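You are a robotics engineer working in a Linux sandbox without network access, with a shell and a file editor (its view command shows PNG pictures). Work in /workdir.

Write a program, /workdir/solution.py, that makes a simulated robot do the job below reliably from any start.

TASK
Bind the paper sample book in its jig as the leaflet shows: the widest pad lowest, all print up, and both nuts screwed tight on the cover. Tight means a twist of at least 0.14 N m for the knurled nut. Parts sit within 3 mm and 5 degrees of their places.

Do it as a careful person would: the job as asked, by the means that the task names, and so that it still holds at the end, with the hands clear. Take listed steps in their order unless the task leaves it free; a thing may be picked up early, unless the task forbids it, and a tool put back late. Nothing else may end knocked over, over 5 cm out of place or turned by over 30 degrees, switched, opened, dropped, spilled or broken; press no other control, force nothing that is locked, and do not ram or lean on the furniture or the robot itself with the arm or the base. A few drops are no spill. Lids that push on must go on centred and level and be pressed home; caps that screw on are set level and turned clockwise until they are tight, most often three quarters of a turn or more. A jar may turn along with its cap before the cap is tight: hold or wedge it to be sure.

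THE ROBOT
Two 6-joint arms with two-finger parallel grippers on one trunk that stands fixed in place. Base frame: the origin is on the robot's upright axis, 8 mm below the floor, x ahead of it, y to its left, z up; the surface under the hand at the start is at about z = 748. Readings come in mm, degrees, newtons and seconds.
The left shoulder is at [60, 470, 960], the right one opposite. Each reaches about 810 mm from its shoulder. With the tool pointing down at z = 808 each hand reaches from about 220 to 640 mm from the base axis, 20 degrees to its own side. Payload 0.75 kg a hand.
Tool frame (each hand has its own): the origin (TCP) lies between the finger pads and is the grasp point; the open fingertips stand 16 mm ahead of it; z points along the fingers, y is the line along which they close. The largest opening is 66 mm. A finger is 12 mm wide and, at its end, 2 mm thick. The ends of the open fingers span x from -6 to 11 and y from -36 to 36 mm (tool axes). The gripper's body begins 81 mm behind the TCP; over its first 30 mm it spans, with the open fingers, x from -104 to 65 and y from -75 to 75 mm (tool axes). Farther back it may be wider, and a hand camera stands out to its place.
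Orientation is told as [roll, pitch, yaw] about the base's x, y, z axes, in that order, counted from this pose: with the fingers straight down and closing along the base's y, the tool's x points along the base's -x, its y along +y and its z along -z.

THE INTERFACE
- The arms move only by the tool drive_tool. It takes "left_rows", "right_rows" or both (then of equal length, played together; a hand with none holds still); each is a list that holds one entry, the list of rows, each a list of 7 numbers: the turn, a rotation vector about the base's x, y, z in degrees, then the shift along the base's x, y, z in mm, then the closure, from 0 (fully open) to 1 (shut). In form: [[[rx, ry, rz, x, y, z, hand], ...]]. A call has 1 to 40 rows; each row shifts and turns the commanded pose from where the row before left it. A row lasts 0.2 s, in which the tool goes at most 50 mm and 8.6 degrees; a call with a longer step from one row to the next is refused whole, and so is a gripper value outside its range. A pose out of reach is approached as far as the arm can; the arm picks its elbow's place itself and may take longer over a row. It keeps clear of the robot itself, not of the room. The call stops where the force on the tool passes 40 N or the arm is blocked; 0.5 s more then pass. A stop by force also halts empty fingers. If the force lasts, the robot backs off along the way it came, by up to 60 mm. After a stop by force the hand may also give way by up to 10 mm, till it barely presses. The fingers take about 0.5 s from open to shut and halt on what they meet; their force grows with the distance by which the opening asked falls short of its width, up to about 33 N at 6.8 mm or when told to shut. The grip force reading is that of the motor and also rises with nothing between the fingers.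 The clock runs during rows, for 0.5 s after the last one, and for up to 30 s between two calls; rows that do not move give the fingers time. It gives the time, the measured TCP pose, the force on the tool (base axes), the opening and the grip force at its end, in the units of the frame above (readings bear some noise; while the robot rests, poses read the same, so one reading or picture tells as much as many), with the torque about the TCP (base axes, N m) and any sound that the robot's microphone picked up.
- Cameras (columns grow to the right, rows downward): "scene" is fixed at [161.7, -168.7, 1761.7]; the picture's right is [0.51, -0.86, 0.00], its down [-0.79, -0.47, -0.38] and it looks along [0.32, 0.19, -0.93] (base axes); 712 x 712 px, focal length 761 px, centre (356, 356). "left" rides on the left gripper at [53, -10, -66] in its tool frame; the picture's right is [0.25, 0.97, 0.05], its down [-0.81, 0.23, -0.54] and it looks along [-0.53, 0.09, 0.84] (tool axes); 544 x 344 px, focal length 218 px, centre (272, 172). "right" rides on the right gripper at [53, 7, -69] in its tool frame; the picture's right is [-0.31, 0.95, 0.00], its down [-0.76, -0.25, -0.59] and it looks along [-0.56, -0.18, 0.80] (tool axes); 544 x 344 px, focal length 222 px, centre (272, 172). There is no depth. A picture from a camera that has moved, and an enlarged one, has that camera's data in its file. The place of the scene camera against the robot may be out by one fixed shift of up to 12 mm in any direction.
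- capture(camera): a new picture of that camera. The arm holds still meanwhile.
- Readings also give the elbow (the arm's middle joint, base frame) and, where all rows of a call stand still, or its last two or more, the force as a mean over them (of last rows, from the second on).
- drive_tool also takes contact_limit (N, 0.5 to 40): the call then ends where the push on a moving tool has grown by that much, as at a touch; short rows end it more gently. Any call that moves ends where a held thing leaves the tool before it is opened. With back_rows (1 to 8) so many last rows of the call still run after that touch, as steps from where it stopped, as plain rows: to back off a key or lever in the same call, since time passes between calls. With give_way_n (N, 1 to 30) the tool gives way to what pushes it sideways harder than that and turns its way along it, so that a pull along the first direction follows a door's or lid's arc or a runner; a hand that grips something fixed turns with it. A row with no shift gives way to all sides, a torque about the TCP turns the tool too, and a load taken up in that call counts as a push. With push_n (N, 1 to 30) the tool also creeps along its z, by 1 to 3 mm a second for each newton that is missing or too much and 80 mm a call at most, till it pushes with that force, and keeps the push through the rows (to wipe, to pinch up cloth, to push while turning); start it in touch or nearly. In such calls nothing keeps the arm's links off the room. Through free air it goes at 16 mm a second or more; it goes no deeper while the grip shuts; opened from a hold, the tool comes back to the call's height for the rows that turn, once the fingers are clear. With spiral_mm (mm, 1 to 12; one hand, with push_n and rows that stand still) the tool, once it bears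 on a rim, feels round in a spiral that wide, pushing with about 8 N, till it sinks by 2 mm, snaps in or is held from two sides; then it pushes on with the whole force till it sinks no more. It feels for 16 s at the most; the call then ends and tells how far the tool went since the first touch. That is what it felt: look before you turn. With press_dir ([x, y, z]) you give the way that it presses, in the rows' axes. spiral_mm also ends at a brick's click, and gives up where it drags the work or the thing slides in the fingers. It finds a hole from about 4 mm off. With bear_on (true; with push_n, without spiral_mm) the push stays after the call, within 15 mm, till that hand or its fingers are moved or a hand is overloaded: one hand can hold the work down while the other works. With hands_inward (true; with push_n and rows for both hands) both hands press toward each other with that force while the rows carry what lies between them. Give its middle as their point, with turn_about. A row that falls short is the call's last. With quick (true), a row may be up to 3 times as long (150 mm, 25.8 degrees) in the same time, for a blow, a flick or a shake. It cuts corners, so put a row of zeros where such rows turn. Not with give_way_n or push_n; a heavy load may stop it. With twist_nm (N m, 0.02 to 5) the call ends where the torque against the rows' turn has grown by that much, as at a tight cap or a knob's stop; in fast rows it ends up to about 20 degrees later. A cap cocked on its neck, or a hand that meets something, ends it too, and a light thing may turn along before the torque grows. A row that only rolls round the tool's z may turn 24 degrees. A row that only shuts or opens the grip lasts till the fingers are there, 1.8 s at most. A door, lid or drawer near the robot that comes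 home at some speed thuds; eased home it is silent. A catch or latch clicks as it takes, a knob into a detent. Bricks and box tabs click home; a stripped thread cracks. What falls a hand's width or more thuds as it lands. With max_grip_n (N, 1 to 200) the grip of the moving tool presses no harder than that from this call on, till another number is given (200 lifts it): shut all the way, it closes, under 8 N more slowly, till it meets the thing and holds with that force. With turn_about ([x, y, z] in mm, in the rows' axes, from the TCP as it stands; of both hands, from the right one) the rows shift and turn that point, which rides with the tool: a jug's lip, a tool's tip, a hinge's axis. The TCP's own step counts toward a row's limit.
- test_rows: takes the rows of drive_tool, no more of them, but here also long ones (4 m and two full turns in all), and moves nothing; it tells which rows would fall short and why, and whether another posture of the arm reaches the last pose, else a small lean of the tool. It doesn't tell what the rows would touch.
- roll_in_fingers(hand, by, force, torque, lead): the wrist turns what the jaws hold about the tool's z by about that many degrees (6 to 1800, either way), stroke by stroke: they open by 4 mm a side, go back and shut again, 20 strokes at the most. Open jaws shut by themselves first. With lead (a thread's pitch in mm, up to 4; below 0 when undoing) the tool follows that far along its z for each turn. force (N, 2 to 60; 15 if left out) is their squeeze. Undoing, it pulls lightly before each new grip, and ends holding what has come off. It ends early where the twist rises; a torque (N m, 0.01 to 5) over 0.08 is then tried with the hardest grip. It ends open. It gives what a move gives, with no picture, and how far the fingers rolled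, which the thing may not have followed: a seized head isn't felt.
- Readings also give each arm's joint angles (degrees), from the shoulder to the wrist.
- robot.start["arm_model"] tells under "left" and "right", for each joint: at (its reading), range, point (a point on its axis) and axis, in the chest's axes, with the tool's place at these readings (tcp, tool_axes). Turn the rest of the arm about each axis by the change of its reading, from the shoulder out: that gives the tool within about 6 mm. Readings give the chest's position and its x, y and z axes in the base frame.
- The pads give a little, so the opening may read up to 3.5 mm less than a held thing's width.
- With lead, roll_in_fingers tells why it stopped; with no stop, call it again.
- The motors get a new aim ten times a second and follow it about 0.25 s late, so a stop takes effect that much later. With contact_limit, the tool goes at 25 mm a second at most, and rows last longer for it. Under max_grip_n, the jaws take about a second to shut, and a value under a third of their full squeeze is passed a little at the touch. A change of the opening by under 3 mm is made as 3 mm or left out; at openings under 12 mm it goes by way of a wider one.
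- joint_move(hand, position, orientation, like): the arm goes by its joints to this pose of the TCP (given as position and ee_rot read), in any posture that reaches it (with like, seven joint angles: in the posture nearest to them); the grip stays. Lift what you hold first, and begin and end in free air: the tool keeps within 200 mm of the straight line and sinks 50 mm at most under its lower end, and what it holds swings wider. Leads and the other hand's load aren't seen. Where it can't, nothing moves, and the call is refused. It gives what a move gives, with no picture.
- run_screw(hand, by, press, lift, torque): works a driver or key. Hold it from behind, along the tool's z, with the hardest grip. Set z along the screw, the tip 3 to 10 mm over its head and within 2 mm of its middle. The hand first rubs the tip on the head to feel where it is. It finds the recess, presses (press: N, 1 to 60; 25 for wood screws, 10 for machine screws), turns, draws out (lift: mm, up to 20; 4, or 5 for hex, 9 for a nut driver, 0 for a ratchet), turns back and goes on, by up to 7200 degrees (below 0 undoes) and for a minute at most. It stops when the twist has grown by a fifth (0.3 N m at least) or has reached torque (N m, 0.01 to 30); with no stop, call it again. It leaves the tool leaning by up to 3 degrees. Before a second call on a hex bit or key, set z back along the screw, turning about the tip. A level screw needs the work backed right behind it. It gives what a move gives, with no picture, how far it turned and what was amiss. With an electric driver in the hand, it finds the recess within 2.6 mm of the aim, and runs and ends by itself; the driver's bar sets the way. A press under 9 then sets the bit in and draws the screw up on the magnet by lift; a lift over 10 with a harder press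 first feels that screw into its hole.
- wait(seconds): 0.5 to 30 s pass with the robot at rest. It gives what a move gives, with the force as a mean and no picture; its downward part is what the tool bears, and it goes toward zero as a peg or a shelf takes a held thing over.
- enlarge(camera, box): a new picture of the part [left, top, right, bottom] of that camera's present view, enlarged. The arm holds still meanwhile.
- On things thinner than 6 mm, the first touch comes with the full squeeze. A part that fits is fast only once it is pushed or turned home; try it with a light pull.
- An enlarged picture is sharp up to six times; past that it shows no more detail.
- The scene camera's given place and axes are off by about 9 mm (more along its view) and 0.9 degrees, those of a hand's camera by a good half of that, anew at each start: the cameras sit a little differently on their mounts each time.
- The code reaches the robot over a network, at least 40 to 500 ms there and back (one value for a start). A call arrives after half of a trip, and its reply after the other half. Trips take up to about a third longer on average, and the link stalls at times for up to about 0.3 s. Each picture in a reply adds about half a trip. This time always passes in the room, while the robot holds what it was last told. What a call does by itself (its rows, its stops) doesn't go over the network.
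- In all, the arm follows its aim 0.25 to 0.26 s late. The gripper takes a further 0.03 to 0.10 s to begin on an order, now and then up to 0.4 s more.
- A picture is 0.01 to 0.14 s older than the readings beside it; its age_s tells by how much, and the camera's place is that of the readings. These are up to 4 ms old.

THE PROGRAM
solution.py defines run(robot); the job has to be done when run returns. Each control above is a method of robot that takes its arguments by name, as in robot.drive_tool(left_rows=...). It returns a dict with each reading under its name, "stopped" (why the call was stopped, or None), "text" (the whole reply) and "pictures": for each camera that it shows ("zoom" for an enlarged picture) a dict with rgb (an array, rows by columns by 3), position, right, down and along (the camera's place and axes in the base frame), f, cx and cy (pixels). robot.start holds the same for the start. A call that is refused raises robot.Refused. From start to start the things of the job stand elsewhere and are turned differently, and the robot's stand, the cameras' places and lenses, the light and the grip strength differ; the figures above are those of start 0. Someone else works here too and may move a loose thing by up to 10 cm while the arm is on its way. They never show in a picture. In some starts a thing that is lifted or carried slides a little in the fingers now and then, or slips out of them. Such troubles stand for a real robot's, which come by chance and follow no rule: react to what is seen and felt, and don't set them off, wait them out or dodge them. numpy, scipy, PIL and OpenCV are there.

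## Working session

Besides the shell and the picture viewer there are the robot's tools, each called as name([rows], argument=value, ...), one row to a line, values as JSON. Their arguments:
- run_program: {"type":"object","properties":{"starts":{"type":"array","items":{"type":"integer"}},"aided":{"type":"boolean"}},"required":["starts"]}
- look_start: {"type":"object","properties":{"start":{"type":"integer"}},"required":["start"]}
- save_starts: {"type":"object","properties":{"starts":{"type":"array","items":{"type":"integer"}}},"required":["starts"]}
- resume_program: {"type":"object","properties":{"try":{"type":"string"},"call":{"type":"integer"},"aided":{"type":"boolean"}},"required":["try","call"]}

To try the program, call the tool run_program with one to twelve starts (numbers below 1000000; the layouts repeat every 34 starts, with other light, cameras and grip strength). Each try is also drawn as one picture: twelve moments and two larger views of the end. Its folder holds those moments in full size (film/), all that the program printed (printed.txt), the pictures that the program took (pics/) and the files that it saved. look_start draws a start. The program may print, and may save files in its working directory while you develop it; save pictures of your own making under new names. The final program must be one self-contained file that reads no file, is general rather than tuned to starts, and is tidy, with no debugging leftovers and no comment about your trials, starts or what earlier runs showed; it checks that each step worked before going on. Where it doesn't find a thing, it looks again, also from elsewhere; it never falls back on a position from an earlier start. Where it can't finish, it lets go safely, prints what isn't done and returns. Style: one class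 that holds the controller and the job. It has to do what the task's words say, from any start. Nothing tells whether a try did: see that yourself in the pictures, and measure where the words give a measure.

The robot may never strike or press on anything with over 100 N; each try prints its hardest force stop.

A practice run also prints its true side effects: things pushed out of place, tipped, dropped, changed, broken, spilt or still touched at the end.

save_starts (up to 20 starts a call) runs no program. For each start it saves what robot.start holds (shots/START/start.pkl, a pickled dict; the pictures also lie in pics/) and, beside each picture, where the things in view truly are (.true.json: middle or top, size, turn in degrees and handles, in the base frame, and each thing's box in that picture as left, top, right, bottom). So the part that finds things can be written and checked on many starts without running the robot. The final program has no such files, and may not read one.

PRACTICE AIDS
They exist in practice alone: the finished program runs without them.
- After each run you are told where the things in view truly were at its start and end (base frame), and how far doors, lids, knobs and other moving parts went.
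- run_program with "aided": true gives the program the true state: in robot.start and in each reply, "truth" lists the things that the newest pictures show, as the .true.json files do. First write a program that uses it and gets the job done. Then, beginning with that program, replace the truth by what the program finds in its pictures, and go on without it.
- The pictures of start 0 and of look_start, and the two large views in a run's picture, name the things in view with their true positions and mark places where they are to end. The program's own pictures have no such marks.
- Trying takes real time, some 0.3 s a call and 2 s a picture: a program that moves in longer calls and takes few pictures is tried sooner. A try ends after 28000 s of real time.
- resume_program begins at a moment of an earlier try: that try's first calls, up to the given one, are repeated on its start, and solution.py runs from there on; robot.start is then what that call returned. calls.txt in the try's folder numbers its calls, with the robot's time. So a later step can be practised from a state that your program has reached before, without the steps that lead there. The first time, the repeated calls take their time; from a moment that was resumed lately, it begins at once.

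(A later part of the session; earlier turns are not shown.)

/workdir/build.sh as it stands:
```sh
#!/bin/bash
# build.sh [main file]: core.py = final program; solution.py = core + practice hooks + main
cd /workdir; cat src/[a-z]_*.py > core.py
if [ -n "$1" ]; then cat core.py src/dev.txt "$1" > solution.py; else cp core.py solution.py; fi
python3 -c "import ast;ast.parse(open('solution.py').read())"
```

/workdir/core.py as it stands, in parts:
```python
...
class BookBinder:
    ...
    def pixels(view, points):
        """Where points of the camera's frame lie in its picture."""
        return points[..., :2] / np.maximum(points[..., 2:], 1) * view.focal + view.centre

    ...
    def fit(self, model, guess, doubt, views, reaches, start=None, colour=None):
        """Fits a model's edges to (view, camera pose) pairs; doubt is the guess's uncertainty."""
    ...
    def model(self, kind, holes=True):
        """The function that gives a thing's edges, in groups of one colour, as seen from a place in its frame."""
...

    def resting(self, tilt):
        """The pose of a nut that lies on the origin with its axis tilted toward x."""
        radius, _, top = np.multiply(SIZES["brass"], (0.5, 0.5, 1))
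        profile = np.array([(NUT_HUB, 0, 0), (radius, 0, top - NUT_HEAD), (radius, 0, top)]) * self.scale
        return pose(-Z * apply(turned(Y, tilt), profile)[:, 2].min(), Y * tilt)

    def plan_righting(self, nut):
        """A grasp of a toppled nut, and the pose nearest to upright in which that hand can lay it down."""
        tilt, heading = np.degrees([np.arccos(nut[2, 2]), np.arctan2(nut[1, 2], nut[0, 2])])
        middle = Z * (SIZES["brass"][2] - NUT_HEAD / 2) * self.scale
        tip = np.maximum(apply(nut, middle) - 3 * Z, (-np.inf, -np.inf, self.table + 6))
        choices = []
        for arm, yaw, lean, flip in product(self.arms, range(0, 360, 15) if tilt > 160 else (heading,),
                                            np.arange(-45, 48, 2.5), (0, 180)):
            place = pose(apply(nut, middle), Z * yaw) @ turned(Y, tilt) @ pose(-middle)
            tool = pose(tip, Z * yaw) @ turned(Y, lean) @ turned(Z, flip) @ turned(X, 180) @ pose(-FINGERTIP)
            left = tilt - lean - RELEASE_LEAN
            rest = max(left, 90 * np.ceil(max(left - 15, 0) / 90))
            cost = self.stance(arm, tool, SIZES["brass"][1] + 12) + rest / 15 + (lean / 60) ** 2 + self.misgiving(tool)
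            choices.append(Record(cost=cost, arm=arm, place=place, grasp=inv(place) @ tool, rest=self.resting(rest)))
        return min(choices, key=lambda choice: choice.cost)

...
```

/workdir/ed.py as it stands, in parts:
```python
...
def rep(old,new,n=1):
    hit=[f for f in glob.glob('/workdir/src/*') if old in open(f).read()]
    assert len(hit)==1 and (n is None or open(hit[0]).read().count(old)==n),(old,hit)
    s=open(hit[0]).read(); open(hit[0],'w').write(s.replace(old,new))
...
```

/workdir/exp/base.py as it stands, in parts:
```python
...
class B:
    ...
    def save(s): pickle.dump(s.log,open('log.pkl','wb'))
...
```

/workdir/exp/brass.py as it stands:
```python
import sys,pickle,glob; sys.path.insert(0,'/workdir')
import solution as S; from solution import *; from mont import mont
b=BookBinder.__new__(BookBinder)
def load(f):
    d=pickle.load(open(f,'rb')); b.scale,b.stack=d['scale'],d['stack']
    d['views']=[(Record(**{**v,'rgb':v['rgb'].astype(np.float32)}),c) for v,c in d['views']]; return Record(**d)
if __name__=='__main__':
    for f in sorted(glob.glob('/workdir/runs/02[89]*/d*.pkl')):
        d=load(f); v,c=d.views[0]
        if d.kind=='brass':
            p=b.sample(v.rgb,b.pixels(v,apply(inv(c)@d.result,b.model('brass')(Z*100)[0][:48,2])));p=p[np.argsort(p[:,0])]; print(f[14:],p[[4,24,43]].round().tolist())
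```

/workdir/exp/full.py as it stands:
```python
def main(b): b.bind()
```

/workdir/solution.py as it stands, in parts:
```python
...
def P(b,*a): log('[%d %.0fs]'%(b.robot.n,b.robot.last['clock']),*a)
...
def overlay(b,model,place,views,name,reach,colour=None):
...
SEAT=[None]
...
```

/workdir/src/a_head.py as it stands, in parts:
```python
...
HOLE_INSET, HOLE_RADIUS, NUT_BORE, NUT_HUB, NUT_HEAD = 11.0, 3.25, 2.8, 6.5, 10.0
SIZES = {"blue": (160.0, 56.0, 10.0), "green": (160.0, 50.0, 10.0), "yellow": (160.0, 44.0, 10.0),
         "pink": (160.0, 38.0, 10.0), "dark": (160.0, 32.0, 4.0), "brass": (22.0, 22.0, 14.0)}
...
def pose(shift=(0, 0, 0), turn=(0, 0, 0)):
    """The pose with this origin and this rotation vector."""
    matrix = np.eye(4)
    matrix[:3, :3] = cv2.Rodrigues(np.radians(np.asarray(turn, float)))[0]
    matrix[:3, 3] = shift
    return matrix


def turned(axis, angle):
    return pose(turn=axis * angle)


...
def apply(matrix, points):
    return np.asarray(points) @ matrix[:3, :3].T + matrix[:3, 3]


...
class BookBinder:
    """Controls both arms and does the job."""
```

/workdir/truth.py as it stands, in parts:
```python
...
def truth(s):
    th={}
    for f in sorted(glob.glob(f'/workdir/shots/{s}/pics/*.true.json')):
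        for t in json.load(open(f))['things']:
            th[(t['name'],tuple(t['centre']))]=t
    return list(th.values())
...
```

```bash
cd /workdir && cat src/c_see.py src/e_cal.py
```

```text
    # ---- Pictures ----

    @staticmethod
    def picture_pose(picture):
        axes = np.transpose([picture["right"], picture["down"], picture["along"]])
        return pose(picture["position"], Rotation.from_matrix(axes).as_rotvec(degrees=True))

    def new_view(self, arm, picture):
        view = Record(arm=arm, rgb=np.asarray(picture["rgb"], np.float32), focal=picture["f"],
                      centre=np.array([picture["cx"], picture["cy"]]) - 0.5,
                      joints=self.inverse(arm, self.picture_pose(picture) @ inv(arm.mount)))
        return self.unmasked(view)

    @staticmethod
    def unmasked(view):
        view.free = np.zeros(view.rgb.shape[:2], np.uint8)
        view.free[3:-3, 3:-3] = 1
        return view

    def camera(self, view):
        """The true pose of the camera that took this view."""
        return self.tool(view.arm, view.joints) @ view.arm.mount @ view.arm.mount_error

    def look(self, arm, points=None, margin=12):
        """Takes a picture, enlarged on the points if any are given, and masks the fingers in it."""
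        mount = arm.mount @ arm.mount_error
        if points is None:
            picture = self.robot.capture(camera=arm.name)["pictures"][arm.name]
        else:
            spots = self.pixels(arm.wide, apply(inv(self.tool(arm) @ mount), points))
            size = np.array(arm.wide.free.shape[::-1])
            low = np.clip(spots.min(0) - margin, 0, size - 50)
            high = np.clip(spots.max(0) + margin, low + 50, size)
            box = [int(value) for value in (*low, *high)]
            picture = self.robot.enlarge(camera=arm.name, box=box)["pictures"]["zoom"]
        view = self.new_view(arm, picture)
        arm.joints = view.joints
        for side in (-1, 1):
            self.blank(view, view.free, apply(inv(mount), (FINGER + Y * arm.opening / 2) * [1, side, 1]))
        return view

    def blank(self, view, mask, corners):
        """Clears the mask where the convex body with these corners (camera's frame) shows."""
        steps = np.linspace(0, 1, 12)[:, None, None, None]
        points = (corners[None] * steps + corners[:, None] * (1 - steps)).reshape(-1, 3)
        spots = self.pixels(view, points[points[:, 2] > 4])
        if len(spots) > 2:
            cv2.fillConvexPoly(mask, cv2.convexHull(np.clip(spots, -2e4, 2e4).astype(np.int32)), 0)

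    def viewpoints(self, arm, points, distance):
        """Costs and poses of the tool from which its camera sees the points past the open fingers."""
        target = points.mean(0)
        aims = [turned(Y, angle) @ pose(-arm.mount[:3, 3] * [1, share, 1])
                for angle in (18, 26, 34) for share in (0.3, -0.8)]
        lenses = inv(aims @ arm.mount @ arm.mount_error)
        found = []
        for lean, heading, yaw in product((0, 15, 30), range(0, 360, 45), range(0, 360, 30)):
            if heading and not lean:
                continue
            sight = pose(target, apply(turned(Z, heading), Y * lean)) @ pose(Z * distance, Z * yaw) @ turned(Y, 180)
            spots = self.pixels(arm.wide, np.array([apply(lens, points) for lens in lenses @ inv(sight)]))
            hidden = 1 - np.minimum(self.sample(arm.window, spots) / 15, 1).mean(1)
            tool = sight @ aims[hidden.argmin()]
            cost = self.strain(arm, tool) + 6 * hidden.min()
            if cost < 1.3 and min(self.clearance(apply(tool, BODY))) > 35:
                found.append((cost + (lean / 30) ** 2, tool))
        return found

    def visit(self, arm, points, distance, unlike=()):
        """Brings the camera over the points, by a short way and from another side than these views, if it can."""
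        target = points.mean(0)
        sides = [unit(self.camera(view)[:3, 3] - target) for view in unlike]

        def cost(choice):
            side = unit((choice[1] @ arm.mount)[:3, 3] - target)
            return (choice[0] + norm(self.solve(arm, choice[1]) - arm.joints) / 100
                    + sum(8 * max(0, 0.45 - norm(side - other)) for other in sides))

        choices = self.viewpoints(arm, points, distance)
        return bool(choices) and self.travel(arm, min(choices, key=cost)[1])

    # ---- The map of the table ----

    @staticmethod
    def tint(rgb):
        return np.log(rgb + 6) @ np.array([[1, 0.5, 1 / 3], [-1, 0.5, 1 / 3], [0, -1, 1 / 3]], np.float32)

    def likeness(self, tints, kind):
        middle, spread = TINTS[kind]
        unlike = (tints - middle - self.cast * (kind != "table")) / spread
        return (1 / (1 + (np.square(unlike).sum(-1) / 2.5) ** 3)).astype(np.float32)

    def chart(self, view, slant=1.25):
        """Lays a picture flat on the map, leaving out what the leaflet and the book hide."""
        camera = self.camera(view)
        free = view.free.copy()
        if self.leaflet:
            half, height = self.leaflet.width / 2 + 4, self.leaflet.height
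            profile = ((-2, 0), (height * np.tan(np.radians(LEAFLET_LEAN)) - 10, height), (0.75 * height, 0))
            corners = [(x, y, z) for x in (-half, half) for y, z in profile]
            self.blank(view, free, apply(inv(camera) @ self.leaflet.pose, corners))
        if self.stack == COVER_TOP:
            corners = grid((-82, 82), (-30, 30), (0, POST_TOP + 12)) * self.scale
            self.blank(view, free, apply(inv(camera) @ self.jig, corners))
        ground = np.dstack([self.cells, np.full(MAP_SHAPE, self.table + 9)])
        spots = self.pixels(view, apply(inv(camera), ground))
        rays = ground - camera[:3, 3]
        seen = ((self.sample(free, spots, cv2.INTER_NEAREST) > 0) & (rays @ camera[:3, 2] > 20)
                & (norm(rays[..., :2], axis=2) < -slant * rays[..., 2]))
        tints = self.tint(self.sample(cv2.GaussianBlur(view.rgb, (0, 0), 0.6), spots))
        bare = tints[seen & (np.abs(self.cells - (450, 0)) < (170, 450)).all(2)]
        table = view.arm.table_tint
        if table is None:
            table = view.arm.table_tint = np.median(bare[bare[:, 1] <= np.percentile(bare[:, 1], 60)], 0)
        bare = bare[(np.abs(bare - table) < (0.07, 0.07, 0.6)).all(1)]
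        if len(bare) > 500:
            table = np.median(bare, 0)
        tints -= table
        for _ in range(2):
            weight = (seen * self.likeness(tints, "table"))[..., None]
            shade = cv2.blur(cv2.blur(np.dstack([tints * weight, weight]), (75, 75)), (75, 75))
            tints -= shade[..., :3] / (shade[..., 3:] + 0.05)
        self.map[seen] = tints[seen]
        return seen

    def spot(self, kind, near=None, reach=0.0, count=1):
        """The scores and poses of the places on the map that look most like a thing."""
        likeness = self.likeness(self.map, kind)
        if kind == "brass":
            glare = self.likeness(self.map, "white")
            likeness = (np.maximum(likeness, glare) + 1 - self.likeness(self.map, "table")) / 2
        half = np.array(SIZES.get(kind, PLATE)[:2]) * self.scale / 2
        span = int((norm(half) + 10) / MAP_CELL)
        around = MAP_CELL * np.moveaxis(np.mgrid[-span:span + 1, -span:span + 1], 0, -1)
        yaws = {"wood": range(-108, -71, 3), "brass": (0,)}.get(kind, range(0, 180, 5))
        scores = []
        for yaw in yaws:
            local = np.abs(around @ turned(Z, yaw)[:2, :2])
            outside = norm(local, axis=2) - half[0] if kind == "brass" else (local - half).max(2)
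            inside, rim = outside < -1, (outside > 3) & (outside < 10)
            if kind == "wood":
                inside, rim = inside & (outside > -20), rim | (local < (65, 20)).all(2)
            scores.append(cv2.filter2D(likeness, -1, inside / inside.sum() - rim / rim.sum()))
        score, best = np.max(scores, 0), np.argmax(scores, 0)
        score[np.abs(self.cells[..., 1]) > 520] = -1
        if self.leaflet:
            depth = (self.cells - self.jig[:2, 3]) @ self.jig[:2, 1]
            score[(depth < half[1] - 4 - TABLE_FRONT) | (depth > WALL - 35)] = -1
        if near is not None:
            score[norm(self.cells - near[:2], axis=2) > reach] = -1
        found = []
        for _ in range(count):
            cell = np.unravel_index(score.argmax(), MAP_SHAPE)
            found.append((score[cell], pose((*self.cells[cell], self.table), Z * yaws[best[cell]])))
            score[norm(self.cells - self.cells[cell], axis=2) < half[0] + 8] = -1
        return found

    def survey(self, offset=0.0):
        """Maps the table with both hands' cameras; the first time, also finds the leaflet."""
        views = []
        for arm in sorted(self.arms, key=lambda arm: arm.parked):
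            for x, y, pitch, closure in ((430, 130, 0, 1), (250, 130, 12, 1), (250, 330, 12, 1),
                                         (500, 370, 0, 1), (570, 380, 0, 0)):
                arm.closure = closure
                self.travel(arm, pose((x - offset, -arm.side * (y + offset), self.table + 280), Y * (180 + pitch)))
                views.append(self.look(arm))
        views.sort(key=lambda view: self.camera(view)[0, 3])
        if self.leaflet is None:
            self.find_leaflet(views)
        self.map[:] = UNSEEN
        for slant, view in product((1.4, 0.8), views):
            self.chart(view, slant)

    def find_leaflet(self, views):
        """The leaflet stands where a long, straight, white border begins behind the jig."""
        behind = (np.abs(self.cells - self.jig[:2, 3] - (190, 0)) < (100, 370)).all(2)
        white, tints = np.zeros(MAP_SHAPE, bool), []
        for view in views:
            paper = self.chart(view) & behind & (self.likeness(self.map, "white") > 0.4)
            white |= ndimage.binary_opening(paper, np.ones((2, 4)))
            tints.append(self.map[paper])
        columns = np.flatnonzero(white.any(0))
        border = self.cells[white.argmax(0)[columns], columns]
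        best = np.zeros(len(border), bool)
        for yaw in np.radians(np.arange(-15, 15, 0.5)):
            depth = border @ (np.cos(yaw), np.sin(yaw))
            level = np.abs(np.subtract.outer(depth, depth)) < 4
            best = max([best, *level], key=np.count_nonzero)
        runs = np.split(border[best], np.flatnonzero(np.diff(border[best, 1]) > 170) + 1)
        border = max(runs, key=len)
        if len(border) * MAP_CELL < 200:
            raise RuntimeError("the leaflet was not found")
        line = np.polyfit(border[:, 1], border[:, 0], 1)
        ends = np.array([(np.polyval(line, y), y, self.table) for y in border[[2, -3], 1]])
        width = max(norm(ends[1] - ends[0]) + 4, 395)
        self.leaflet = Record(pose=pose(ends.mean(0), Z * (-90 - np.degrees(np.arctan(line[0])))),
                              width=width, height=0.65 * width)
        self.cast = (np.median(np.vstack(tints), 0) - TINTS["white"][0]) * (1, 1, 0)

    # ---- Edge models ----

    @staticmethod
    def finger_edges():
        edges = np.vstack([edge((-2.1, 33.2, 14.2), (-17.2, 37.3, -28.8), 4 * X, 20),
                           edge((0.1, 33, 16.1), (6.7, 33, 16.1), -6 * Z, 10),
                           edge((8.65, 36.15, 14.2), (13.3, 45.15, -7.8), -3 * X, 12)])
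        return np.vstack([edges, edges * [1, -1, 1]])

    @staticmethod
    def slab_edges(eye, size, top, rounding):
        """The upper edges of a box as seen from the eye, with the sides that show."""
        edges = []
        for (out, along), sign in product(((X, Y), (Y, X)), (-1, 1)):
            half, length, out = out @ size / 2, along @ size / 2 - 3, out * sign
            side_shows = eye @ out > half
            core = out * (half - rounding) + Z * (top - size[2] + rounding if side_shows else top - rounding)
            grazed = unit(np.cross(along, eye - core))
            limb = core + rounding * grazed * np.sign(grazed @ (out - Z if side_shows else out + Z))
            upper = out * (half - 0.3 * rounding) + Z * (top - 0.3 * rounding) if side_shows else limb
            edges.append(edge(upper - along * length, upper + along * length, -4 * out,
                              int(length / 2.5) + 6, limb - upper))
        return np.vstack(edges)

    @staticmethod
    def circle_edges(middle, radius, inward, count, side=0 * Z, eye=0 * Z):
        angles = np.linspace(0, 2 * np.pi, count, endpoint=False)[:, None]
        out = np.cos(angles) * X + np.sin(angles) * Y
        points = middle + radius * out
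        side_shows = ((eye - points) * out).sum(1, keepdims=True) > 0
        return np.stack([points, points + 0.1 * np.cross(Z, out), points - inward * out,
                         points + side * side_shows], 1)

    def holes(self, kind):
        """The middles of a part's holes in its lower face."""
        if kind == "brass":
            return np.zeros((1, 3))
        return grid((-POST_X, POST_X), (SIZES[kind][1] / 2 - HOLE_INSET,), (0,)) * self.scale

    def outline(self, kind):
        """Points that span a thing."""
        return grid(np.linspace(-0.5, 0.5, 9), (-0.5, 0, 0.5), (0, 1)) * SIZES.get(kind, PLATE) * self.scale

    def nut_edges(self, eye):
        """A nut is a knurled head on a hub; it shows its top, its flank or its underside."""
        radius, hub, bore, top, head = self.scale * np.array([SIZES["brass"][0] / 2 - 0.15, NUT_HUB, NUT_BORE,
                                                              SIZES["brass"][2], NUT_HEAD])
        sight = unit(eye - Z * (top - head / 2))
        if sight[2] > 0.35:
            mouth = self.circle_edges(0 * Z, bore, 0, 24)
            mouth[:, 2, 2] += 0.35 * top
            through = mouth[:, 0] + (eye - mouth[:, 0]) * top / eye[2]
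            return [*np.split(self.circle_edges(Z * top, radius, 1.5, 48, -Z * head, eye), 8),
                    *np.split(self.circle_edges(Z * top, bore, -1.5, 24), 4),
                    mouth[norm(through[:, :2], axis=1) < bore - 0.6]]
        if sight[2] < -0.35:
            return [*np.split(self.circle_edges(Z * (top - head), radius, 1.0, 48, Z * head, eye), 8),
                    *np.split(self.circle_edges(0 * Z, hub, 1.5, 24), 4),
                    *np.split(self.circle_edges(0 * Z, bore, -1.5, 12), 2)]
        edges, across = [], unit(np.cross(Z, sight))
        for reach, end, length in ((radius, top, -head), (radius, top - head, head), (hub, 0, top - head)):
            ring = self.circle_edges(Z * end, reach, 0, int(4 * reach))
            ring[:, 2, 2] += np.sign(length) * 1.5
            edges += np.array_split(ring[ring[:, 0, :2] @ sight[:2] > 0.3 * reach], 3)
        return edges + [edge(out * radius + Z * (top - head + 1), out * radius + Z * (top - 1), -1.5 * out, 12)
                        for out in (-across, across)]

    def model(self, kind, holes=True):
        """The function that gives a thing's edges, in groups of one colour, as seen from a place in its frame."""
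        size = np.array(SIZES.get(kind, PLATE)) * self.scale

        def slab(eye):
            rings = [self.circle_edges(hole + Z * size[2], HOLE_RADIUS * self.scale, -2.5, 20) for hole in self.holes(kind)]
            return [np.vstack([self.slab_edges(eye, size, size[2], 0.4)] + rings * holes)]

        return {"wood": lambda eye: [self.slab_edges(eye, size, 0, 1.0)], "brass": self.nut_edges}.get(kind, slab)

    # ---- Calibration ----

    def find_fingers(self, arm, views):
        """Measures how the camera truly sits on the hand from where the open fingers show."""
        edges = apply(inv(arm.mount), self.finger_edges())
        views = [(self.unmasked(view), np.eye(4)) for view in views]
        found = self.fit(lambda eye: [edges], np.eye(4), (4, 4, 7, 0.2, 0.2, 0.2), views,
                         (12, 8, 4, 3, 2, 1, 0.6), colour=np.percentile(arm.wide.rgb, 12, (0, 1)))
        if found.share < 0.5:
            raise RuntimeError(f"the {arm.name} camera does not show the fingers")
        arm.mount_error = arm.finger_fit = inv(found.pose)

    def sight_jig(self, view, guess, reaches, share):
        """Measures the jig's plate in a view and, if that much of it fits, calibrates with it."""
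        camera = self.camera(view)
        doubt = np.array([1.5, 1.5, 1.5, 0.25, 0.25, 0.3]) * reaches[0]
        found = self.fit(self.model("wood"), guess, doubt, [(view, camera)], reaches)
        if found.share < share or found.hits < 85:
            return False
        spread = 4 * inv(found.information + 1e-4 * np.eye(6)) + np.diag(np.square([0.15] * 3 + [0.05] * 3))
        self.sightings.append(Record(arm=view.arm, joints=view.joints, jig=inv(camera) @ found.pose,
                                     scale=self.scale, weight=np.linalg.cholesky(inv(spread)).T))
        self.jig = found.pose if self.jig is None else self.jig
        self.adjust()
        return True

    def seek_jig(self, arm, again=False):
        """Looks for the jig without trusting the arm's calibration; again means from over it, too, if need be."""
        view = self.look(arm)
        arm.window = cv2.distanceTransform(view.free, cv2.DIST_L2, 3)
        self.map[:] = UNSEEN
        self.chart(view)
        near, reach = ((470, 0), 260) if self.jig is None else (self.jig[:2, 3], 60)
        guess = self.spot("wood", near, reach)[0][1] @ pose(Z * PLATE[2])
        plate = apply(guess, self.outline("wood"))
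        if self.sight_jig(self.look(arm, plate), guess, (12, 9, 6, 4, 2, 1), 0.72):
            return True
        return again and self.visit(arm, plate, 280) and self.seek_jig(arm)

    def calibrate(self, arm):
        """Finds the fingers and the jig, then looks at the jig in postures that differ widely."""
        places = [pose((x, -arm.side * y, self.table + 270), Y * 180)
                  for x, y in ((330, 300), (370, 70), (320, 150), (430, 140), (300, 10))]
        views = [arm.wide]
        for place in places[:2]:
            self.travel(arm, place, 160.0)
            views.append(self.look(arm))
        self.find_fingers(arm, views)
        if not any(self.travel(arm, place, 160.0) and self.seek_jig(arm, True) for place in places[1:]):
            raise RuntimeError("the jig was not found")
        plate = apply(self.jig, self.outline("wood"))
        postures = np.array([self.solve(arm, tool) for distance in (225, 280)
                             for _, tool in self.viewpoints(arm, plate, distance)])
        used, missing = [arm.joints], 7
        while missing:
            if len(used) > 16:
                raise RuntimeError("the jig could not be measured")
            for _ in range(missing):
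                apart = norm((postures[:, None] - used) * [2, 1, 0.7, 1.3, 1.3, 0.6], axis=2).min(1)
                used.append(postures[apart.argmax()])
            tour = used[-missing:]
            while tour:
                nearest = norm(tour - arm.joints, axis=1).argmin()
                self.cross(arm, tour.pop(nearest), 120.0)
                missing -= self.seek_jig(arm)

    def adjust(self):
        """Finds the jig's pose, the things' scale and the arms' errors that explain all sightings."""
        def misfit(values):
            self.jig, self.scale = pose(values[:3], Z * values[3]), values[4] / 100
            errors = [np.full(6, (self.scale - 0.96) / 0.08)]
            for arm, own in zip(self.arms, values[5:].reshape(2, 3, 6)):
                arm.offsets, arm.base = own[0], from_vector(own[1])
                arm.mount_error = arm.finger_fit @ from_vector(own[2])
                errors += list(own / CALIBRATION_DOUBT)
            for sighting in self.sightings:
                seen = sighting.jig.copy()
                seen[:3, 3] *= self.scale / sighting.scale
                errors.append(sighting.weight @ to_vector(inv(self.jig) @ self.camera(sighting) @ seen))
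            return np.array(errors)

        values = np.r_[self.jig[:3, 3], to_vector(self.jig)[5], 100 * self.scale]
        for arm in self.arms:
            values = np.r_[values, arm.offsets, to_vector(arm.base), to_vector(inv(arm.finger_fit) @ arm.mount_error)]
        for tolerance in (1000, 20, 8, 4, 3):
            error = misfit(values)
            weight = 1 / np.hypot(1, norm(error, axis=1, keepdims=True) / tolerance)
            weight[:-len(self.sightings)] = 1
            slope = [(weight * (misfit(values + step) - error)).ravel() / 0.01 for step in 0.01 * np.eye(len(values))]
            values = values - np.linalg.lstsq(np.transpose(slope), (weight * error).ravel(), rcond=None)[0]
        misfit(values)
        self.table = self.jig[2, 3] - PLATE[2] * self.scale
```

```bash
cd /workdir && cat src/dev.txt; cat ed.py rec.py
```

```text
# ======== practice only ========
import pickle, time, traceback
from PIL import Image
np.set_printoptions(precision=2,suppress=True,linewidth=220)
REC=[]; LOG=[None]
def strip(r): return {**r,'pictures':{c:{k:v for k,v in p.items() if k!='rgb'} for c,p in r['pictures'].items()}}
def log(*a): print(*a,file=LOG[0],flush=True)
class Spy:
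    def __init__(s,robot):
        s.r=robot; s.start=robot.start; s.Refused=robot.Refused; s.n=0; s.truth={}; s.last=robot.start; s.note(robot.start)
    def note(s,r):
        for t in r.get('truth') or []:
            s.truth[(t['name'],t['size'][1]) if t['name']!='knurled nut' else (t['name'],round(t['centre'][0]/30),round(t['centre'][1]/30))]=t
    def __getattr__(s,n):
        def f(**k):
            r=getattr(s.r,n)(**k); s.n+=1; s.note(r); REC.append((n,k,strip(r)))
            if 'left_position' in r:
                s.last=r
                x=[l for l in r['text'].split('\n') if l and not l.startswith(('left_','right_','chest','clock','left joints','right joints','stops so far','stopped in'))]
                if x or r['stopped']: log('   !!',s.n,n,r['stopped'],x)
            return r
        return f
def P(b,*a): log('[%d %.0fs]'%(b.robot.n,b.robot.last['clock']),*a)
_fit=BookBinder.fit; NF=[0]
def overlay(b,model,place,views,name,reach,colour=None):
    ims=[]
    for v,c in views:
        im=cv2.resize((v.rgb*np.where(v.free>0,1,.7)[...,None]+np.where(v.free>0,0,40)[...,None]*np.array([1,0,0])).astype(np.uint8),None,fx=2,fy=2,interpolation=cv2.INTER_CUBIC); L=inv(c)@place
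        for S in filter(len,model(inv(L)[:3,3])):
            m=b.match_edges(v,L,S,reach,colour)
            for Q,col in((b.pixels(v,apply(L,S[:,3])),(255,0,255)),(b.pixels(v,apply(L,S[:,0])),(255,0,0)),(m[m[:,7]>0,3:5],(0,255,0))):
                for p in Q:
                    if np.abs(p).max()<3000: cv2.circle(im,(int((p[0]*2+.5)*16),int((p[1]*2+.5)*16)),22,col,-1,cv2.LINE_AA,4)
        ims.append(im)
    Image.fromarray(np.hstack(ims)).save(name,quality=88)
def fit(b,model,guess,doubt,views,reaches,start=None,colour=None):
    r=_fit(b,model,guess,doubt,views,reaches,start,colour); NF[0]+=1
    who=[f.name for f in traceback.extract_stack(limit=5)[:-1] if f.name not in('<genexpr>','g','glance')][-1]
    kind='brass' if getattr(model,'__name__','')=='nut_edges' else None
    if kind and (who!='straddle' or r.share<.65): pickle.dump(dict(kind=kind,who=who,posts=getattr(model,'keywords',None),scale=b.scale,stack=b.stack,guess=guess,doubt=doubt,reaches=reaches,start=start,result=r.pose,truth=b.robot.truth,
        views=[(dict(rgb=v.rgb.astype(np.uint8),free=v.free,focal=v.focal,centre=v.centre),c) for v,c in views]),open('d%04d_%s.pkl'%(b.robot.n,who),'wb'))
    if who not in QUIET or r.share<.65:
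        overlay(b,model,r.pose,views,'f%04d_%d_%s.jpg'%(b.robot.n,NF[0],who),reaches[-1],colour)
        P(b,'  fit',NF[0],who,'share %.2f hits %d'%(r.share,r.hits),'moved',to_vector(inv(guess)@r.pose))
    return r
QUIET={'sight_jig','find_fingers','straddle'}
BookBinder.fit=fit
def savemap(b,name):
    M=inv(np.array([[1,.5,1/3],[-1,.5,1/3],[0,-1,1/3]])); im=np.exp((np.where(b.map>8,-9,b.map)+[-.13,-.22,4.75])@M)-6; im[b.map[...,0]>8]=(255,0,255)
    im=np.ascontiguousarray(np.clip(im,0,255).astype(np.uint8)); im=cv2.resize(im,None,fx=2,fy=2)
    px=lambda Q:(((Q[:,:2]-MAP_ORIGIN)/MAP_CELL*2+.5)[:,::-1]).astype(np.int32)
    if b.leaflet: cv2.polylines(im,[px(apply(b.leaflet.pose,[[-b.leaflet.width/2,0,0],[b.leaflet.width/2,0,0]]))],False,(255,255,255),2)
    for k in SIZES:
        f=b.spot(k,count=4 if k=='brass' else 2); log('   ',k,[(round(float(s),2),T[:2,3].round().tolist()) for s,T in f])
        for s,T in f[:2 if k=='brass' else 1]: cv2.polylines(im,[px(apply(T,np.array([[-1,-1,0],[1,-1,0],[1,1,0],[-1,1,0]])*SIZES[k]*b.scale/2))],True,(255,0,0),1)
    Image.fromarray(im[::-1,::-1]).save(name)
_survey=BookBinder.survey
def survey(b,*a,**k):
    _survey(b,*a,**k); P(b,'survey; leaflet',to_vector(b.leaflet.pose),b.leaflet.width); savemap(b,'map%04d.png'%b.robot.n)
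BookBinder.survey=survey
def report(b):
    P(b,'jig',to_vector(b.jig),'len %.2f table %.1f'%(b.scale*160,b.table))
    for a in b.arms:
        E=[]
        for s in b.sightings:
            if s.arm is a:
                T=s.jig.copy(); T[:3,3]*=b.scale/s.scale; E.append(to_vector(inv(b.jig)@b.camera(s)@T))
        log('   ',a.name,len(E),'off',a.offsets,'base',to_vector(a.base),'mount',to_vector(inv(a.finger_fit)@a.mount_error),'rms',np.sqrt(np.mean(np.square(E),0)) if E else '')
def dump(b):
    pickle.dump({k:v for k,v in b.__dict__.items() if k!='robot'},open('state%04d.pkl'%b.robot.n,'wb'))
def restore(b,f):
    b.__dict__.update(pickle.load(open(f,'rb')))
    for a in b.arms:
        if not hasattr(a,'doubt'): a.doubt=np.diag(COMMAND_DOUBT**2)*4
def run(robot):
    LOG[0]=open('log.txt','w'); REC.append(('start',{},robot.start))
    t=time.process_time()
    if 'RESUME' in globals():
        b=BookBinder.__new__(BookBinder); b.robot=Spy(robot); b.robot.n=RESUME[1]; b.robot.last={'clock':0}
        restore(b,'/workdir/runs/%s/state%04d.pkl'%RESUME)
    else: b=BookBinder(Spy(robot))
    try: main(b)
    except Exception as e: traceback.print_exc(file=LOG[0]); print('EXC',repr(e))
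    pickle.dump(REC,open('rec.pkl','wb'))
    P(b,'end cpu %.0f'%(time.process_time()-t))
def safe(f,*a,**k):
    try: f(*a,**k)
    except Exception as e: log('HookError',repr(e))
def trace(name,before=None,after=None):
    f=getattr(BookBinder,name)
    def g(b,*a,**k):
        if before: safe(before,b,*a,**k)
        r=f(b,*a,**k)
        if after: safe(after,b,r,*a,**k)
        return r
    setattr(BookBinder,name,g)
SEAT=[None]
def gdesc(G): return 'lean %.0f e %.0f flip %d'%(np.degrees(np.arcsin(G[2,0])),apply(G,FINGERTIP)[0],G[0,0]<0)
trace('plan',after=lambda b,r,kind,place,seat:P(b,'PLAN',kind,to_vector(place),r.take.arm.name,gdesc(r.take.grasp),'cost %.2f'%r.cost,'direct' if r.direct else to_vector(r.goal)))
trace('pick',after=lambda b,r,kind,take:P(b,'PICK',kind,r,take.arm.opening,to_vector(take.grasp@take.arm.held.pose) if r else ''))
trace('thread',before=lambda b,arm,seat:SEAT.__setitem__(0,seat),after=lambda b,r,arm,seat:P(b,'ENGAGED',r))
trace('sight_posts',after=lambda b,r,arm,seat:(SEAT.__setitem__(0,r),P(b,'POSTS',to_vector(inv(seat)@r))))
trace('touch_cover',before=lambda b,arm,seat:SEAT.__setitem__(0,None),after=lambda b,r,arm,seat:r is None or P(b,'TOUCH %.1f'%(r-seat)[2,3]))
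trace('slide_down',after=lambda b,r,arm,seat:P(b,'SLID %.1f'%b.hole_height(arm,seat)))
def _sp(b,r,view,tip):
    P(b,'POST',r)
    im=np.clip(view.rgb,0,255).astype(np.uint8).copy()
    for p in b.pixels(view,apply(inv(b.camera(view)),b.circle_edges(tip+(0 if r is None else np.r_[r,0]),1.5*b.scale,0,10)[:,0])): cv2.circle(im,(int(np.clip(p[0],-99,999)*16),int(np.clip(p[1],-99,999)*16)),14,(255,0,0),-1,cv2.LINE_AA,4)
    Image.fromarray(im).save('f%04d_post%s.jpg'%(b.robot.n,'_none'*(r is None)))
trace('spot_post',after=_sp)
trace('let_go',before=lambda b,arm:SEAT.__setitem__(0,None))
def _drv(b,r,arm,*a,**k):
    if SEAT[0] is not None and arm.held:
        H=apply(inv(SEAT[0])@b.tool(arm)@arm.held.pose,b.holes(arm.held.kind))-b.holes(arm.held.kind)-Z*(POST_TOP-b.stack)*b.scale
        P(b,'     holes',H.ravel(),'lag2 %.2f Fz %.1f'%((arm.joints-arm.command)[1],b.robot.last[arm.name+'_force'][2]),'lower' if 'nudge' in [f.name for f in traceback.extract_stack(limit=6)] else 'follow')
trace('drive',after=_drv)

def nuts(b): return [(t['centre'],t['yaw']) for t in b.robot.last.get('truth') or [] if t['name']=='knurled nut']
NUT=[None,[]]
def _drv2(b,r,arm,*a,**k):
    who=[f.name for f in traceback.extract_stack(limit=6)]
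    if 'turn_nut' in who and (who[2]=='follow' or who[2]=='spread' and not len(a[0])) and 'line' not in who and 'cross' not in who and 'straddle' not in who:
        T=NUT[0]; c=apply(T[0],FINGERTIP); e=apply(b.tool(arm),FINGERTIP)-c
        NUT[1].append('[%.1f %.1f %.1f F%.0f T%.2f]'%(*e,arm.force,arm.torque))
trace('drive',after=_drv2)
def _t0(b,arm,nut,hold,*a): NUT[:]=nut@hold,[]
trace('straddle',after=lambda b,r,arm,nut,grasp:(NUT[1].append('seen %s'%(None if r is None else (r-nut)[:3,3].round(1))),r is None or NUT.__setitem__(0,[r@grasp])))
trace('turn_nut',before=_t0,after=lambda b,r,arm,nut,tools,step,*a:P(b,'TURN',arm.name[0],'lean %.0f n %d step %d'%(np.degrees(np.arccos(-tools[0][2,2]*.999999)),len(tools),step),'T',*['%.0f'%(100*t) for t in r],'|',*NUT[1]))
trace('draw_nearer',after=lambda b,r,kind,place:P(b,'DRAWN',kind))
trace('check_seat',after=lambda b,r,arm,kind,post=0.:P(b,'SEAT',kind,None if r is None else to_vector(inv(b.seat(kind,post))@r)))
trace('prepare',after=lambda b,r:(report(b),dump(b)))
trace('add',after=lambda b,r,k:(P(b,'ADDED',k),dump(b)))
trace('fasten',after=lambda b,r,k:(P(b,'FASTENED',k),dump(b)))
trace('withdraw',before=lambda b:(P(b,'WITHDRAW'),dump(b)))
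trace('set_aside',before=lambda b,arm:(SEAT.__setitem__(0,None),P(b,'ASIDE',arm.held.kind)))
trace('slide_down',before=lambda b,arm,seat:P(b,'SLIDING'))
trace('plan_righting',after=lambda b,r,nut:P(b,'FLIP','tilt %.0f'%np.degrees(np.arccos(nut[2,2])),nut[:3,3],r.arm.name,'lean %.0f rest %.0f cost %.1f'%(np.degrees(np.arccos(-(r.place@r.grasp)[2,2]*.99999)),np.degrees(np.arccos(r.rest[2,2]*.99999)),r.cost)))
trace('inspect',after=lambda b,r,kind,place:kind!='brass' or P(b,'NUT',None if r is None else (apply(r,Z*7*b.scale),'tilt %.0f'%np.degrees(np.arccos(r[2,2]*.99999))),[(t['centre'],t.get('tilt')) for t in REC[-1][2].get('truth') or [] if t['name']=='knurled nut']))
import glob
def rep(old,new,n=1):
    hit=[f for f in glob.glob('/workdir/src/*') if old in open(f).read()]
    assert len(hit)==1 and (n is None or open(hit[0]).read().count(old)==n),(old,hit)
    s=open(hit[0]).read(); open(hit[0],'w').write(s.replace(old,new))
def fn(name,new):
    "replace a whole method (with decorators) by new text"
    import re
    for f in glob.glob('/workdir/src/*.py'):
        s=open(f).read(); m=re.search(r'(    @\w+\n)?    def '+name+r'\(.*?\n(?=\n*(    @|    def |    # ----|def |\Z))',s,re.S) if False else None
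        L=s.split('\n'); i=[k for k,l in enumerate(L) if l.startswith('    def '+name+'(')]
        if not i: continue
        a=i[0]; b=a+1
        if L[a-1].startswith('    @'): a-=1
        while b<len(L) and (L[b]=='' or L[b].startswith('     ')): b+=1
        tail=L[b:] or ['']
        open(f,'w').write('\n'.join(L[:a]+(new.strip('\n').split('\n')+[''] if new.strip() else [])+([''] if tail[0].startswith('def') else [])+tail)); return
    raise KeyError(name)
import pickle,numpy as np,sys,os,re
np.set_printoptions(precision=1,suppress=True,linewidth=200)
d=sys.argv[1] if '/' in sys.argv[1] else '/workdir/runs/'+sys.argv[1]
R=pickle.load(open(d+'/rec.pkl','rb')); m=re.search(r"^RESUME=\(.*,(\d+)\)",open(d+'/solution.py').read(),re.M); o=int(m[1]) if m else 0
for i in range(int(sys.argv[2]),int(sys.argv[3])+1):
    n,k,r=R[i-o]; h='left' if 'left_rows' in k else 'right'
    if n!='drive_tool': print(i,n); continue
    rows=np.array(k[h+'_rows'][0]); print(i,h[0],len(rows),rows.sum(0)[3:6],'c%.2f'%rows[-1,6],r[h+'_position'],'F',r[h+'_force'],'T',r[h+'_torque'],r[h+'_opening'],r[h+'_gripper_force'],r['stopped'] or '')
```

```bash
cd /workdir && python3 - <<'E'
from ed import *
rep('''        if kind == "brass":
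            return self.fit(self.model(kind), place, (8, 8, 8, 1, 1, 0.01), views, (8, 5, 3, 1.5, 1))
        starts''','''        if kind == "brass":
            return self.measure_nut(place, views)
        starts''')
rep('''    @staticmethod
    def grasp(kind,''','''    def measure_nut(self, place, views):
        """Fits a nut that stands near a place, on its hub or its head, or lies there on its side."""
        def attempt(tilt, yaw):
            rest = self.resting(tilt)
            guess = place @ turned(Z, yaw) @ pose(-X * apply(rest, self.nut_middle())[0]) @ rest
            return self.fit(self.nut_edges, guess, (8, 8, 8, 20 if tilt % 180 else 1, 1, 0.01), views, (8, 5, 3, 1.5, 1))

        upright = attempt(0, 0)
        others = [(180, 0), *product((NUT_LEAN, 90), range(0, 360, 20))] if upright.share < 0.85 else []
        return max([upright] + [attempt(*other) for other in others], key=lambda found: found.share)

    @staticmethod
    def grasp(kind,''')
rep('''        middle = Z * (SIZES["brass"][2] - NUT_HEAD / 2) * self.scale
''','''        middle = self.nut_middle()
''')
rep('''    def resting(self, tilt):''','''    def nut_middle(self):
        return Z * (SIZES["brass"][2] - NUT_HEAD / 2) * self.scale

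    def resting(self, tilt):''')
rep('''SIZES = {''','''NUT_LEAN = 42  # The tilt of a nut that rests on the rims of its head and its hub.
SIZES = {''')
rep("before=lambda b,arm:(SEAT.__setitem__(0,None),P(b,'ASIDE'","before=lambda b,arm,*a:(SEAT.__setitem__(0,None),P(b,'ASIDE'")
E
./build.sh exp/full.py; cat > exp/nutst2.py <<'E'
from brass import *
import time
S.LOG[0]=open('/dev/null','w'); BookBinder.fit=S._fit
for f in sorted(glob.glob('/workdir/runs/04[3-9]*/n*.pkl'))+['/workdir/runs/037_start30/d0939_measure.pkl']:
    d=load(f); t=time.time(); r=b.measure_nut(d.guess,d.views)
    print(f[14:],d.truth.get('tilt'),'-> %.0f share %.2f hits %d  %.1fs'%(np.degrees(np.arccos(r.pose[2,2]*.99999)),r.share,r.hits,time.time()-t))
sh=[]
for f in sorted(glob.glob('/workdir/runs/04[01]*/d*_measure.pkl')+glob.glob('/workdir/runs/037*/d*_measure.pkl')):
    d=load(f); r=b.measure_nut(d.guess,d.views); sh.append(r.share)
    if r.share<.85 or r.pose[2,2]<.99: print(f[14:],'-> %.0f share %.2f hits %d'%(np.degrees(np.arccos(r.pose[2,2]*.99999)),r.share,r.hits))
print(len(sh),np.percentile(sh,[0,5,25,50]))
E
PYTHONPATH=$PYTHONPATH:exp python3 exp/nutst2.py
```

```text
043_start10/n0142_82.pkl 90 -> 90 share 0.90 hits 126  1.4s
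043_start10/n0170_171.pkl 180 -> 179 share 0.98 hits 165  1.4s
043_start10/n0198_98.pkl 90 -> 90 share 0.96 hits 123  1.4s
043_start10/n0224_42.pkl 0 -> 1 share 0.99 hits 147  0.0s
043_start17/n0144_82.pkl 90 -> 90 share 0.96 hits 129  1.4s
043_start4/n0143_82.pkl 90 -> 90 share 0.84 hits 118  1.4s
043_start42/n0150_82.pkl 90 -> 90 share 0.80 hits 99  1.4s
043_start42/n0178_171.pkl 180 -> 180 share 1.00 hits 168  1.4s
037_start30/d0939_measure.pkl None -> 179 share 0.99 hits 167  1.4s
037_start1/d0605_measure.pkl -> 90 share 0.53 hits 61
037_start1/d0610_measure.pkl -> 91 share 0.53 hits 62
037_start1/d0615_measure.pkl -> 91 share 0.53 hits 62
037_start1/d0620_measure.pkl -> 89 share 0.47 hits 57
037_start1/d0625_measure.pkl -> 90 share 0.56 hits 72
037_start1/d0630_measure.pkl -> 90 share 0.55 hits 71
037_start1/d0636_measure.pkl -> 90 share 0.53 hits 61
037_start1/d0641_measure.pkl -> 90 share 0.53 hits 63
037_start1/d0646_measure.pkl -> 90 share 0.54 hits 64
037_start1/d0676_measure.pkl -> 90 share 0.53 hits 61
037_start1/d0681_measure.pkl -> 91 share 0.50 hits 58
037_start1/d0686_measure.pkl -> 91 share 0.52 hits 60
037_start1/d0691_measure.pkl -> 90 share 0.52 hits 60
037_start1/d0696_measure.pkl -> 90 share 0.53 hits 61
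037_start1/d0701_measure.pkl -> 90 share 0.53 hits 62
037_start1/d0706_measure.pkl -> 90 share 0.45 hits 52
037_start1/d0711_measure.pkl -> 90 share 0.55 hits 72
037_start1/d0716_measure.pkl -> 90 share 0.55 hits 71
037_start1/d0743_measure.pkl -> 90 share 0.52 hits 60
037_start1/d0748_measure.pkl -> 91 share 0.50 hits 58
037_start1/d0753_measure.pkl -> 89 share 0.51 hits 60
037_start1/d0758_measure.pkl -> 91 share 0.46 hits 53
037_start1/d0763_measure.pkl -> 90 share 0.56 hits 74
037_start1/d0768_measure.pkl -> 90 share 0.55 hits 71
037_start1/d0773_measure.pkl -> 90 share 0.72 hits 83
037_start1/d0778_measure.pkl -> 90 share 0.69 hits 83
037_start1/d0783_measure.pkl -> 90 share 0.71 hits 82
037_start1/d0789_measure.pkl -> 90 share 0.52 hits 60
037_start1/d0794_measure.pkl -> 90 share 0.53 hits 63
037_start1/d0799_measure.pkl -> 90 share 0.51 hits 59
037_start30/d0939_measure.pkl -> 179 share 0.99 hits 167
040_start22/d0568_measure.pkl -> 90 share 0.49 hits 63
040_start22/d0573_measure.pkl -> 90 share 0.51 hits 65
040_start22/d0578_measure.pkl -> 90 share 0.48 hits 62
040_start22/d0583_measure.pkl -> 90 share 0.44 hits 56
040_start22/d0588_measure.pkl -> 90 share 0.41 hits 54
040_start22/d0593_measure.pkl -> 90 share 0.45 hits 57
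040_start22/d0598_measure.pkl -> 90 share 0.55 hits 71
040_start22/d0603_measure.pkl -> 90 share 0.52 hits 68
040_start22/d0608_measure.pkl -> 90 share 0.56 hits 73
040_start22/d0614_measure.pkl -> 89 share 0.47 hits 54
040_start22/d0619_measure.pkl -> 89 share 0.56 hits 66
040_start22/d0624_measure.pkl -> 89 share 0.50 hits 58
040_start22/d0651_measure.pkl -> 90 share 0.41 hits 47
040_start22/d0656_measure.pkl -> 89 share 0.57 hits 64
040_start22/d0661_measure.pkl -> 91 share 0.58 hits 65
040_start22/d0667_measure.pkl -> 89 share 0.48 hits 56
040_start22/d0672_measure.pkl -> 90 share 0.53 hits 68
040_start22/d0677_measure.pkl -> 90 share 0.54 hits 69
040_start22/d0683_measure.pkl -> 91 share 0.48 hits 56
040_start22/d0688_measure.pkl -> 89 share 0.53 hits 62
040_start22/d0693_measure.pkl -> 89 share 0.56 hits 66
040_start22/d0699_measure.pkl -> 90 share 0.50 hits 65
040_start22/d0704_measure.pkl -> 90 share 0.50 hits 64
040_start22/d0709_measure.pkl -> 90 share 0.54 hits 69
040_start22/d0736_measure.pkl -> 91 share 0.48 hits 56
040_start22/d0741_measure.pkl -> 90 share 0.52 hits 67
040_start22/d0746_measure.pkl -> 90 share 0.55 hits 71
040_start22/d0752_measure.pkl -> 89 share 0.45 hits 52
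040_start22/d0757_measure.pkl -> 89 share 0.53 hits 62
040_start22/d0762_measure.pkl -> 91 share 0.54 hits 62
040_start22/d0768_measure.pkl -> 90 share 0.52 hits 67
040_start22/d0773_measure.pkl -> 90 share 0.49 hits 63
040_start22/d0778_measure.pkl -> 90 share 0.52 hits 66
040_start22/d0783_measure.pkl -> 91 share 0.49 hits 57
040_start22/d0788_measure.pkl -> 90 share 0.53 hits 68
040_start22/d0793_measure.pkl -> 90 share 0.55 hits 72
040_start23/d0798_measure.pkl -> 90 share 0.36 hits 43
040_start23/d0803_measure.pkl -> 90 share 0.37 hits 44
040_start23/d0808_measure.pkl -> 90 share 0.37 hits 44
040_start23/d0815_measure.pkl -> 92 share 0.68 hits 76
040_start23/d0820_measure.pkl -> 89 share 0.53 hits 61
040_start23/d0825_measure.pkl -> 89 share 0.55 hits 60
040_start23/d0830_measure.pkl -> 91 share 0.47 hits 54
040_start23/d0835_measure.pkl -> 90 share 0.39 hits 45
040_start23/d0840_measure.pkl -> 92 share 0.47 hits 56
040_start23/d0845_measure.pkl -> 92 share 0.47 hits 60
040_start23/d0850_measure.pkl -> 90 share 0.44 hits 56
040_start23/d0855_measure.pkl -> 91 share 0.46 hits 59
040_start23/d0881_measure.pkl -> 90 share 0.35 hits 41
040_start23/d0886_measure.pkl -> 91 share 0.50 hits 64
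040_start23/d0891_measure.pkl -> 92 share 0.52 hits 67
040_start23/d0898_measure.pkl -> 89 share 0.37 hits 44
040_start23/d0903_measure.pkl -> 89 share 0.36 hits 41
040_start23/d0909_measure.pkl -> 91 share 0.48 hits 61
040_start23/d0914_measure.pkl -> 89 share 0.50 hits 60
040_start23/d0919_measure.pkl -> 92 share 0.47 hits 60
040_start23/d0924_measure.pkl -> 91 share 0.43 hits 50
040_start23/d0929_measure.pkl -> 90 share 0.42 hits 49
040_start23/d0934_measure.pkl -> 89 share 0.41 hits 47
040_start23/d0960_measure.pkl -> 89 share 0.50 hits 58
040_start23/d0965_measure.pkl -> 91 share 0.48 hits 62
040_start23/d0970_measure.pkl -> 92 share 0.52 hits 66
040_start23/d0976_measure.pkl -> 90 share 0.48 hits 56
040_start23/d0981_measure.pkl -> 89 share 0.50 hits 58
040_start23/d0986_measure.pkl -> 89 share 0.47 hits 55
040_start23/d0992_measure.pkl -> 90 share 0.33 hits 40
040_start23/d0997_measure.pkl -> 91 share 0.40 hits 53
040_start23/d1002_measure.pkl -> 90 share 0.47 hits 68
040_start23/d1008_measure.pkl -> 91 share 0.68 hits 76
040_start23/d1013_measure.pkl -> 89 share 0.50 hits 58
040_start23/d1018_measure.pkl -> 89 share 0.50 hits 58
190 [0.33 0.41 0.5  0.58]
```

```bash
cd /workdir && cat > exp/nutst3.py <<'E'
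from brass import *
S.LOG[0]=open('/dev/null','w'); BookBinder.fit=S._fit
out=[]
for i,f in enumerate(sys.argv[1:]):
    d=load('/workdir/runs/'+f); r=b.measure_nut(d.guess,d.views)
    S.overlay(b,b.nut_edges,r.pose,d.views,'/tmp/o.jpg',1); im=Image.open('/tmp/o.jpg'); x=0; P=[]
    print(f,r.share,(r.pose-d.guess)[:3,3])
    for v,c in d.views:
        p=b.pixels(v,apply(inv(c)@r.pose,Z*8))*2; q=v.focal/apply(inv(c)@r.pose,Z*8)[2]*56
        P.append(np.array(im.crop((x+p[0]-q,p[1]-q,x+p[0]+q,p[1]+q)).resize((240,240)))); x+=2*v.rgb.shape[1]
    out.append(np.vstack(P))
Image.fromarray(np.hstack(out)).save('/workdir/pics/a.png')
E
PYTHONPATH=$PYTHONPATH:exp python3 exp/nutst3.py 037_start1/d0773_measure.pkl 040_start23/d0815_measure.pkl 040_start22/d0661_measure.pkl 037_start1/d0625_measure.pkl 043_start42/n0150_82.pkl
```

```text
037_start1/d0773_measure.pkl 0.7155172413793104 [-0.26  8.44  8.56]
040_start23/d0815_measure.pkl 0.6785714285714286 [ 3.15 -8.94 10.87]
040_start22/d0661_measure.pkl 0.5803571428571429 [4.51 7.47 9.54]
037_start1/d0625_measure.pkl 0.5625 [0.24 7.96 9.53]
043_start42/n0150_82.pkl 0.7983870967741935 [-0.67  8.2  10.33]
```

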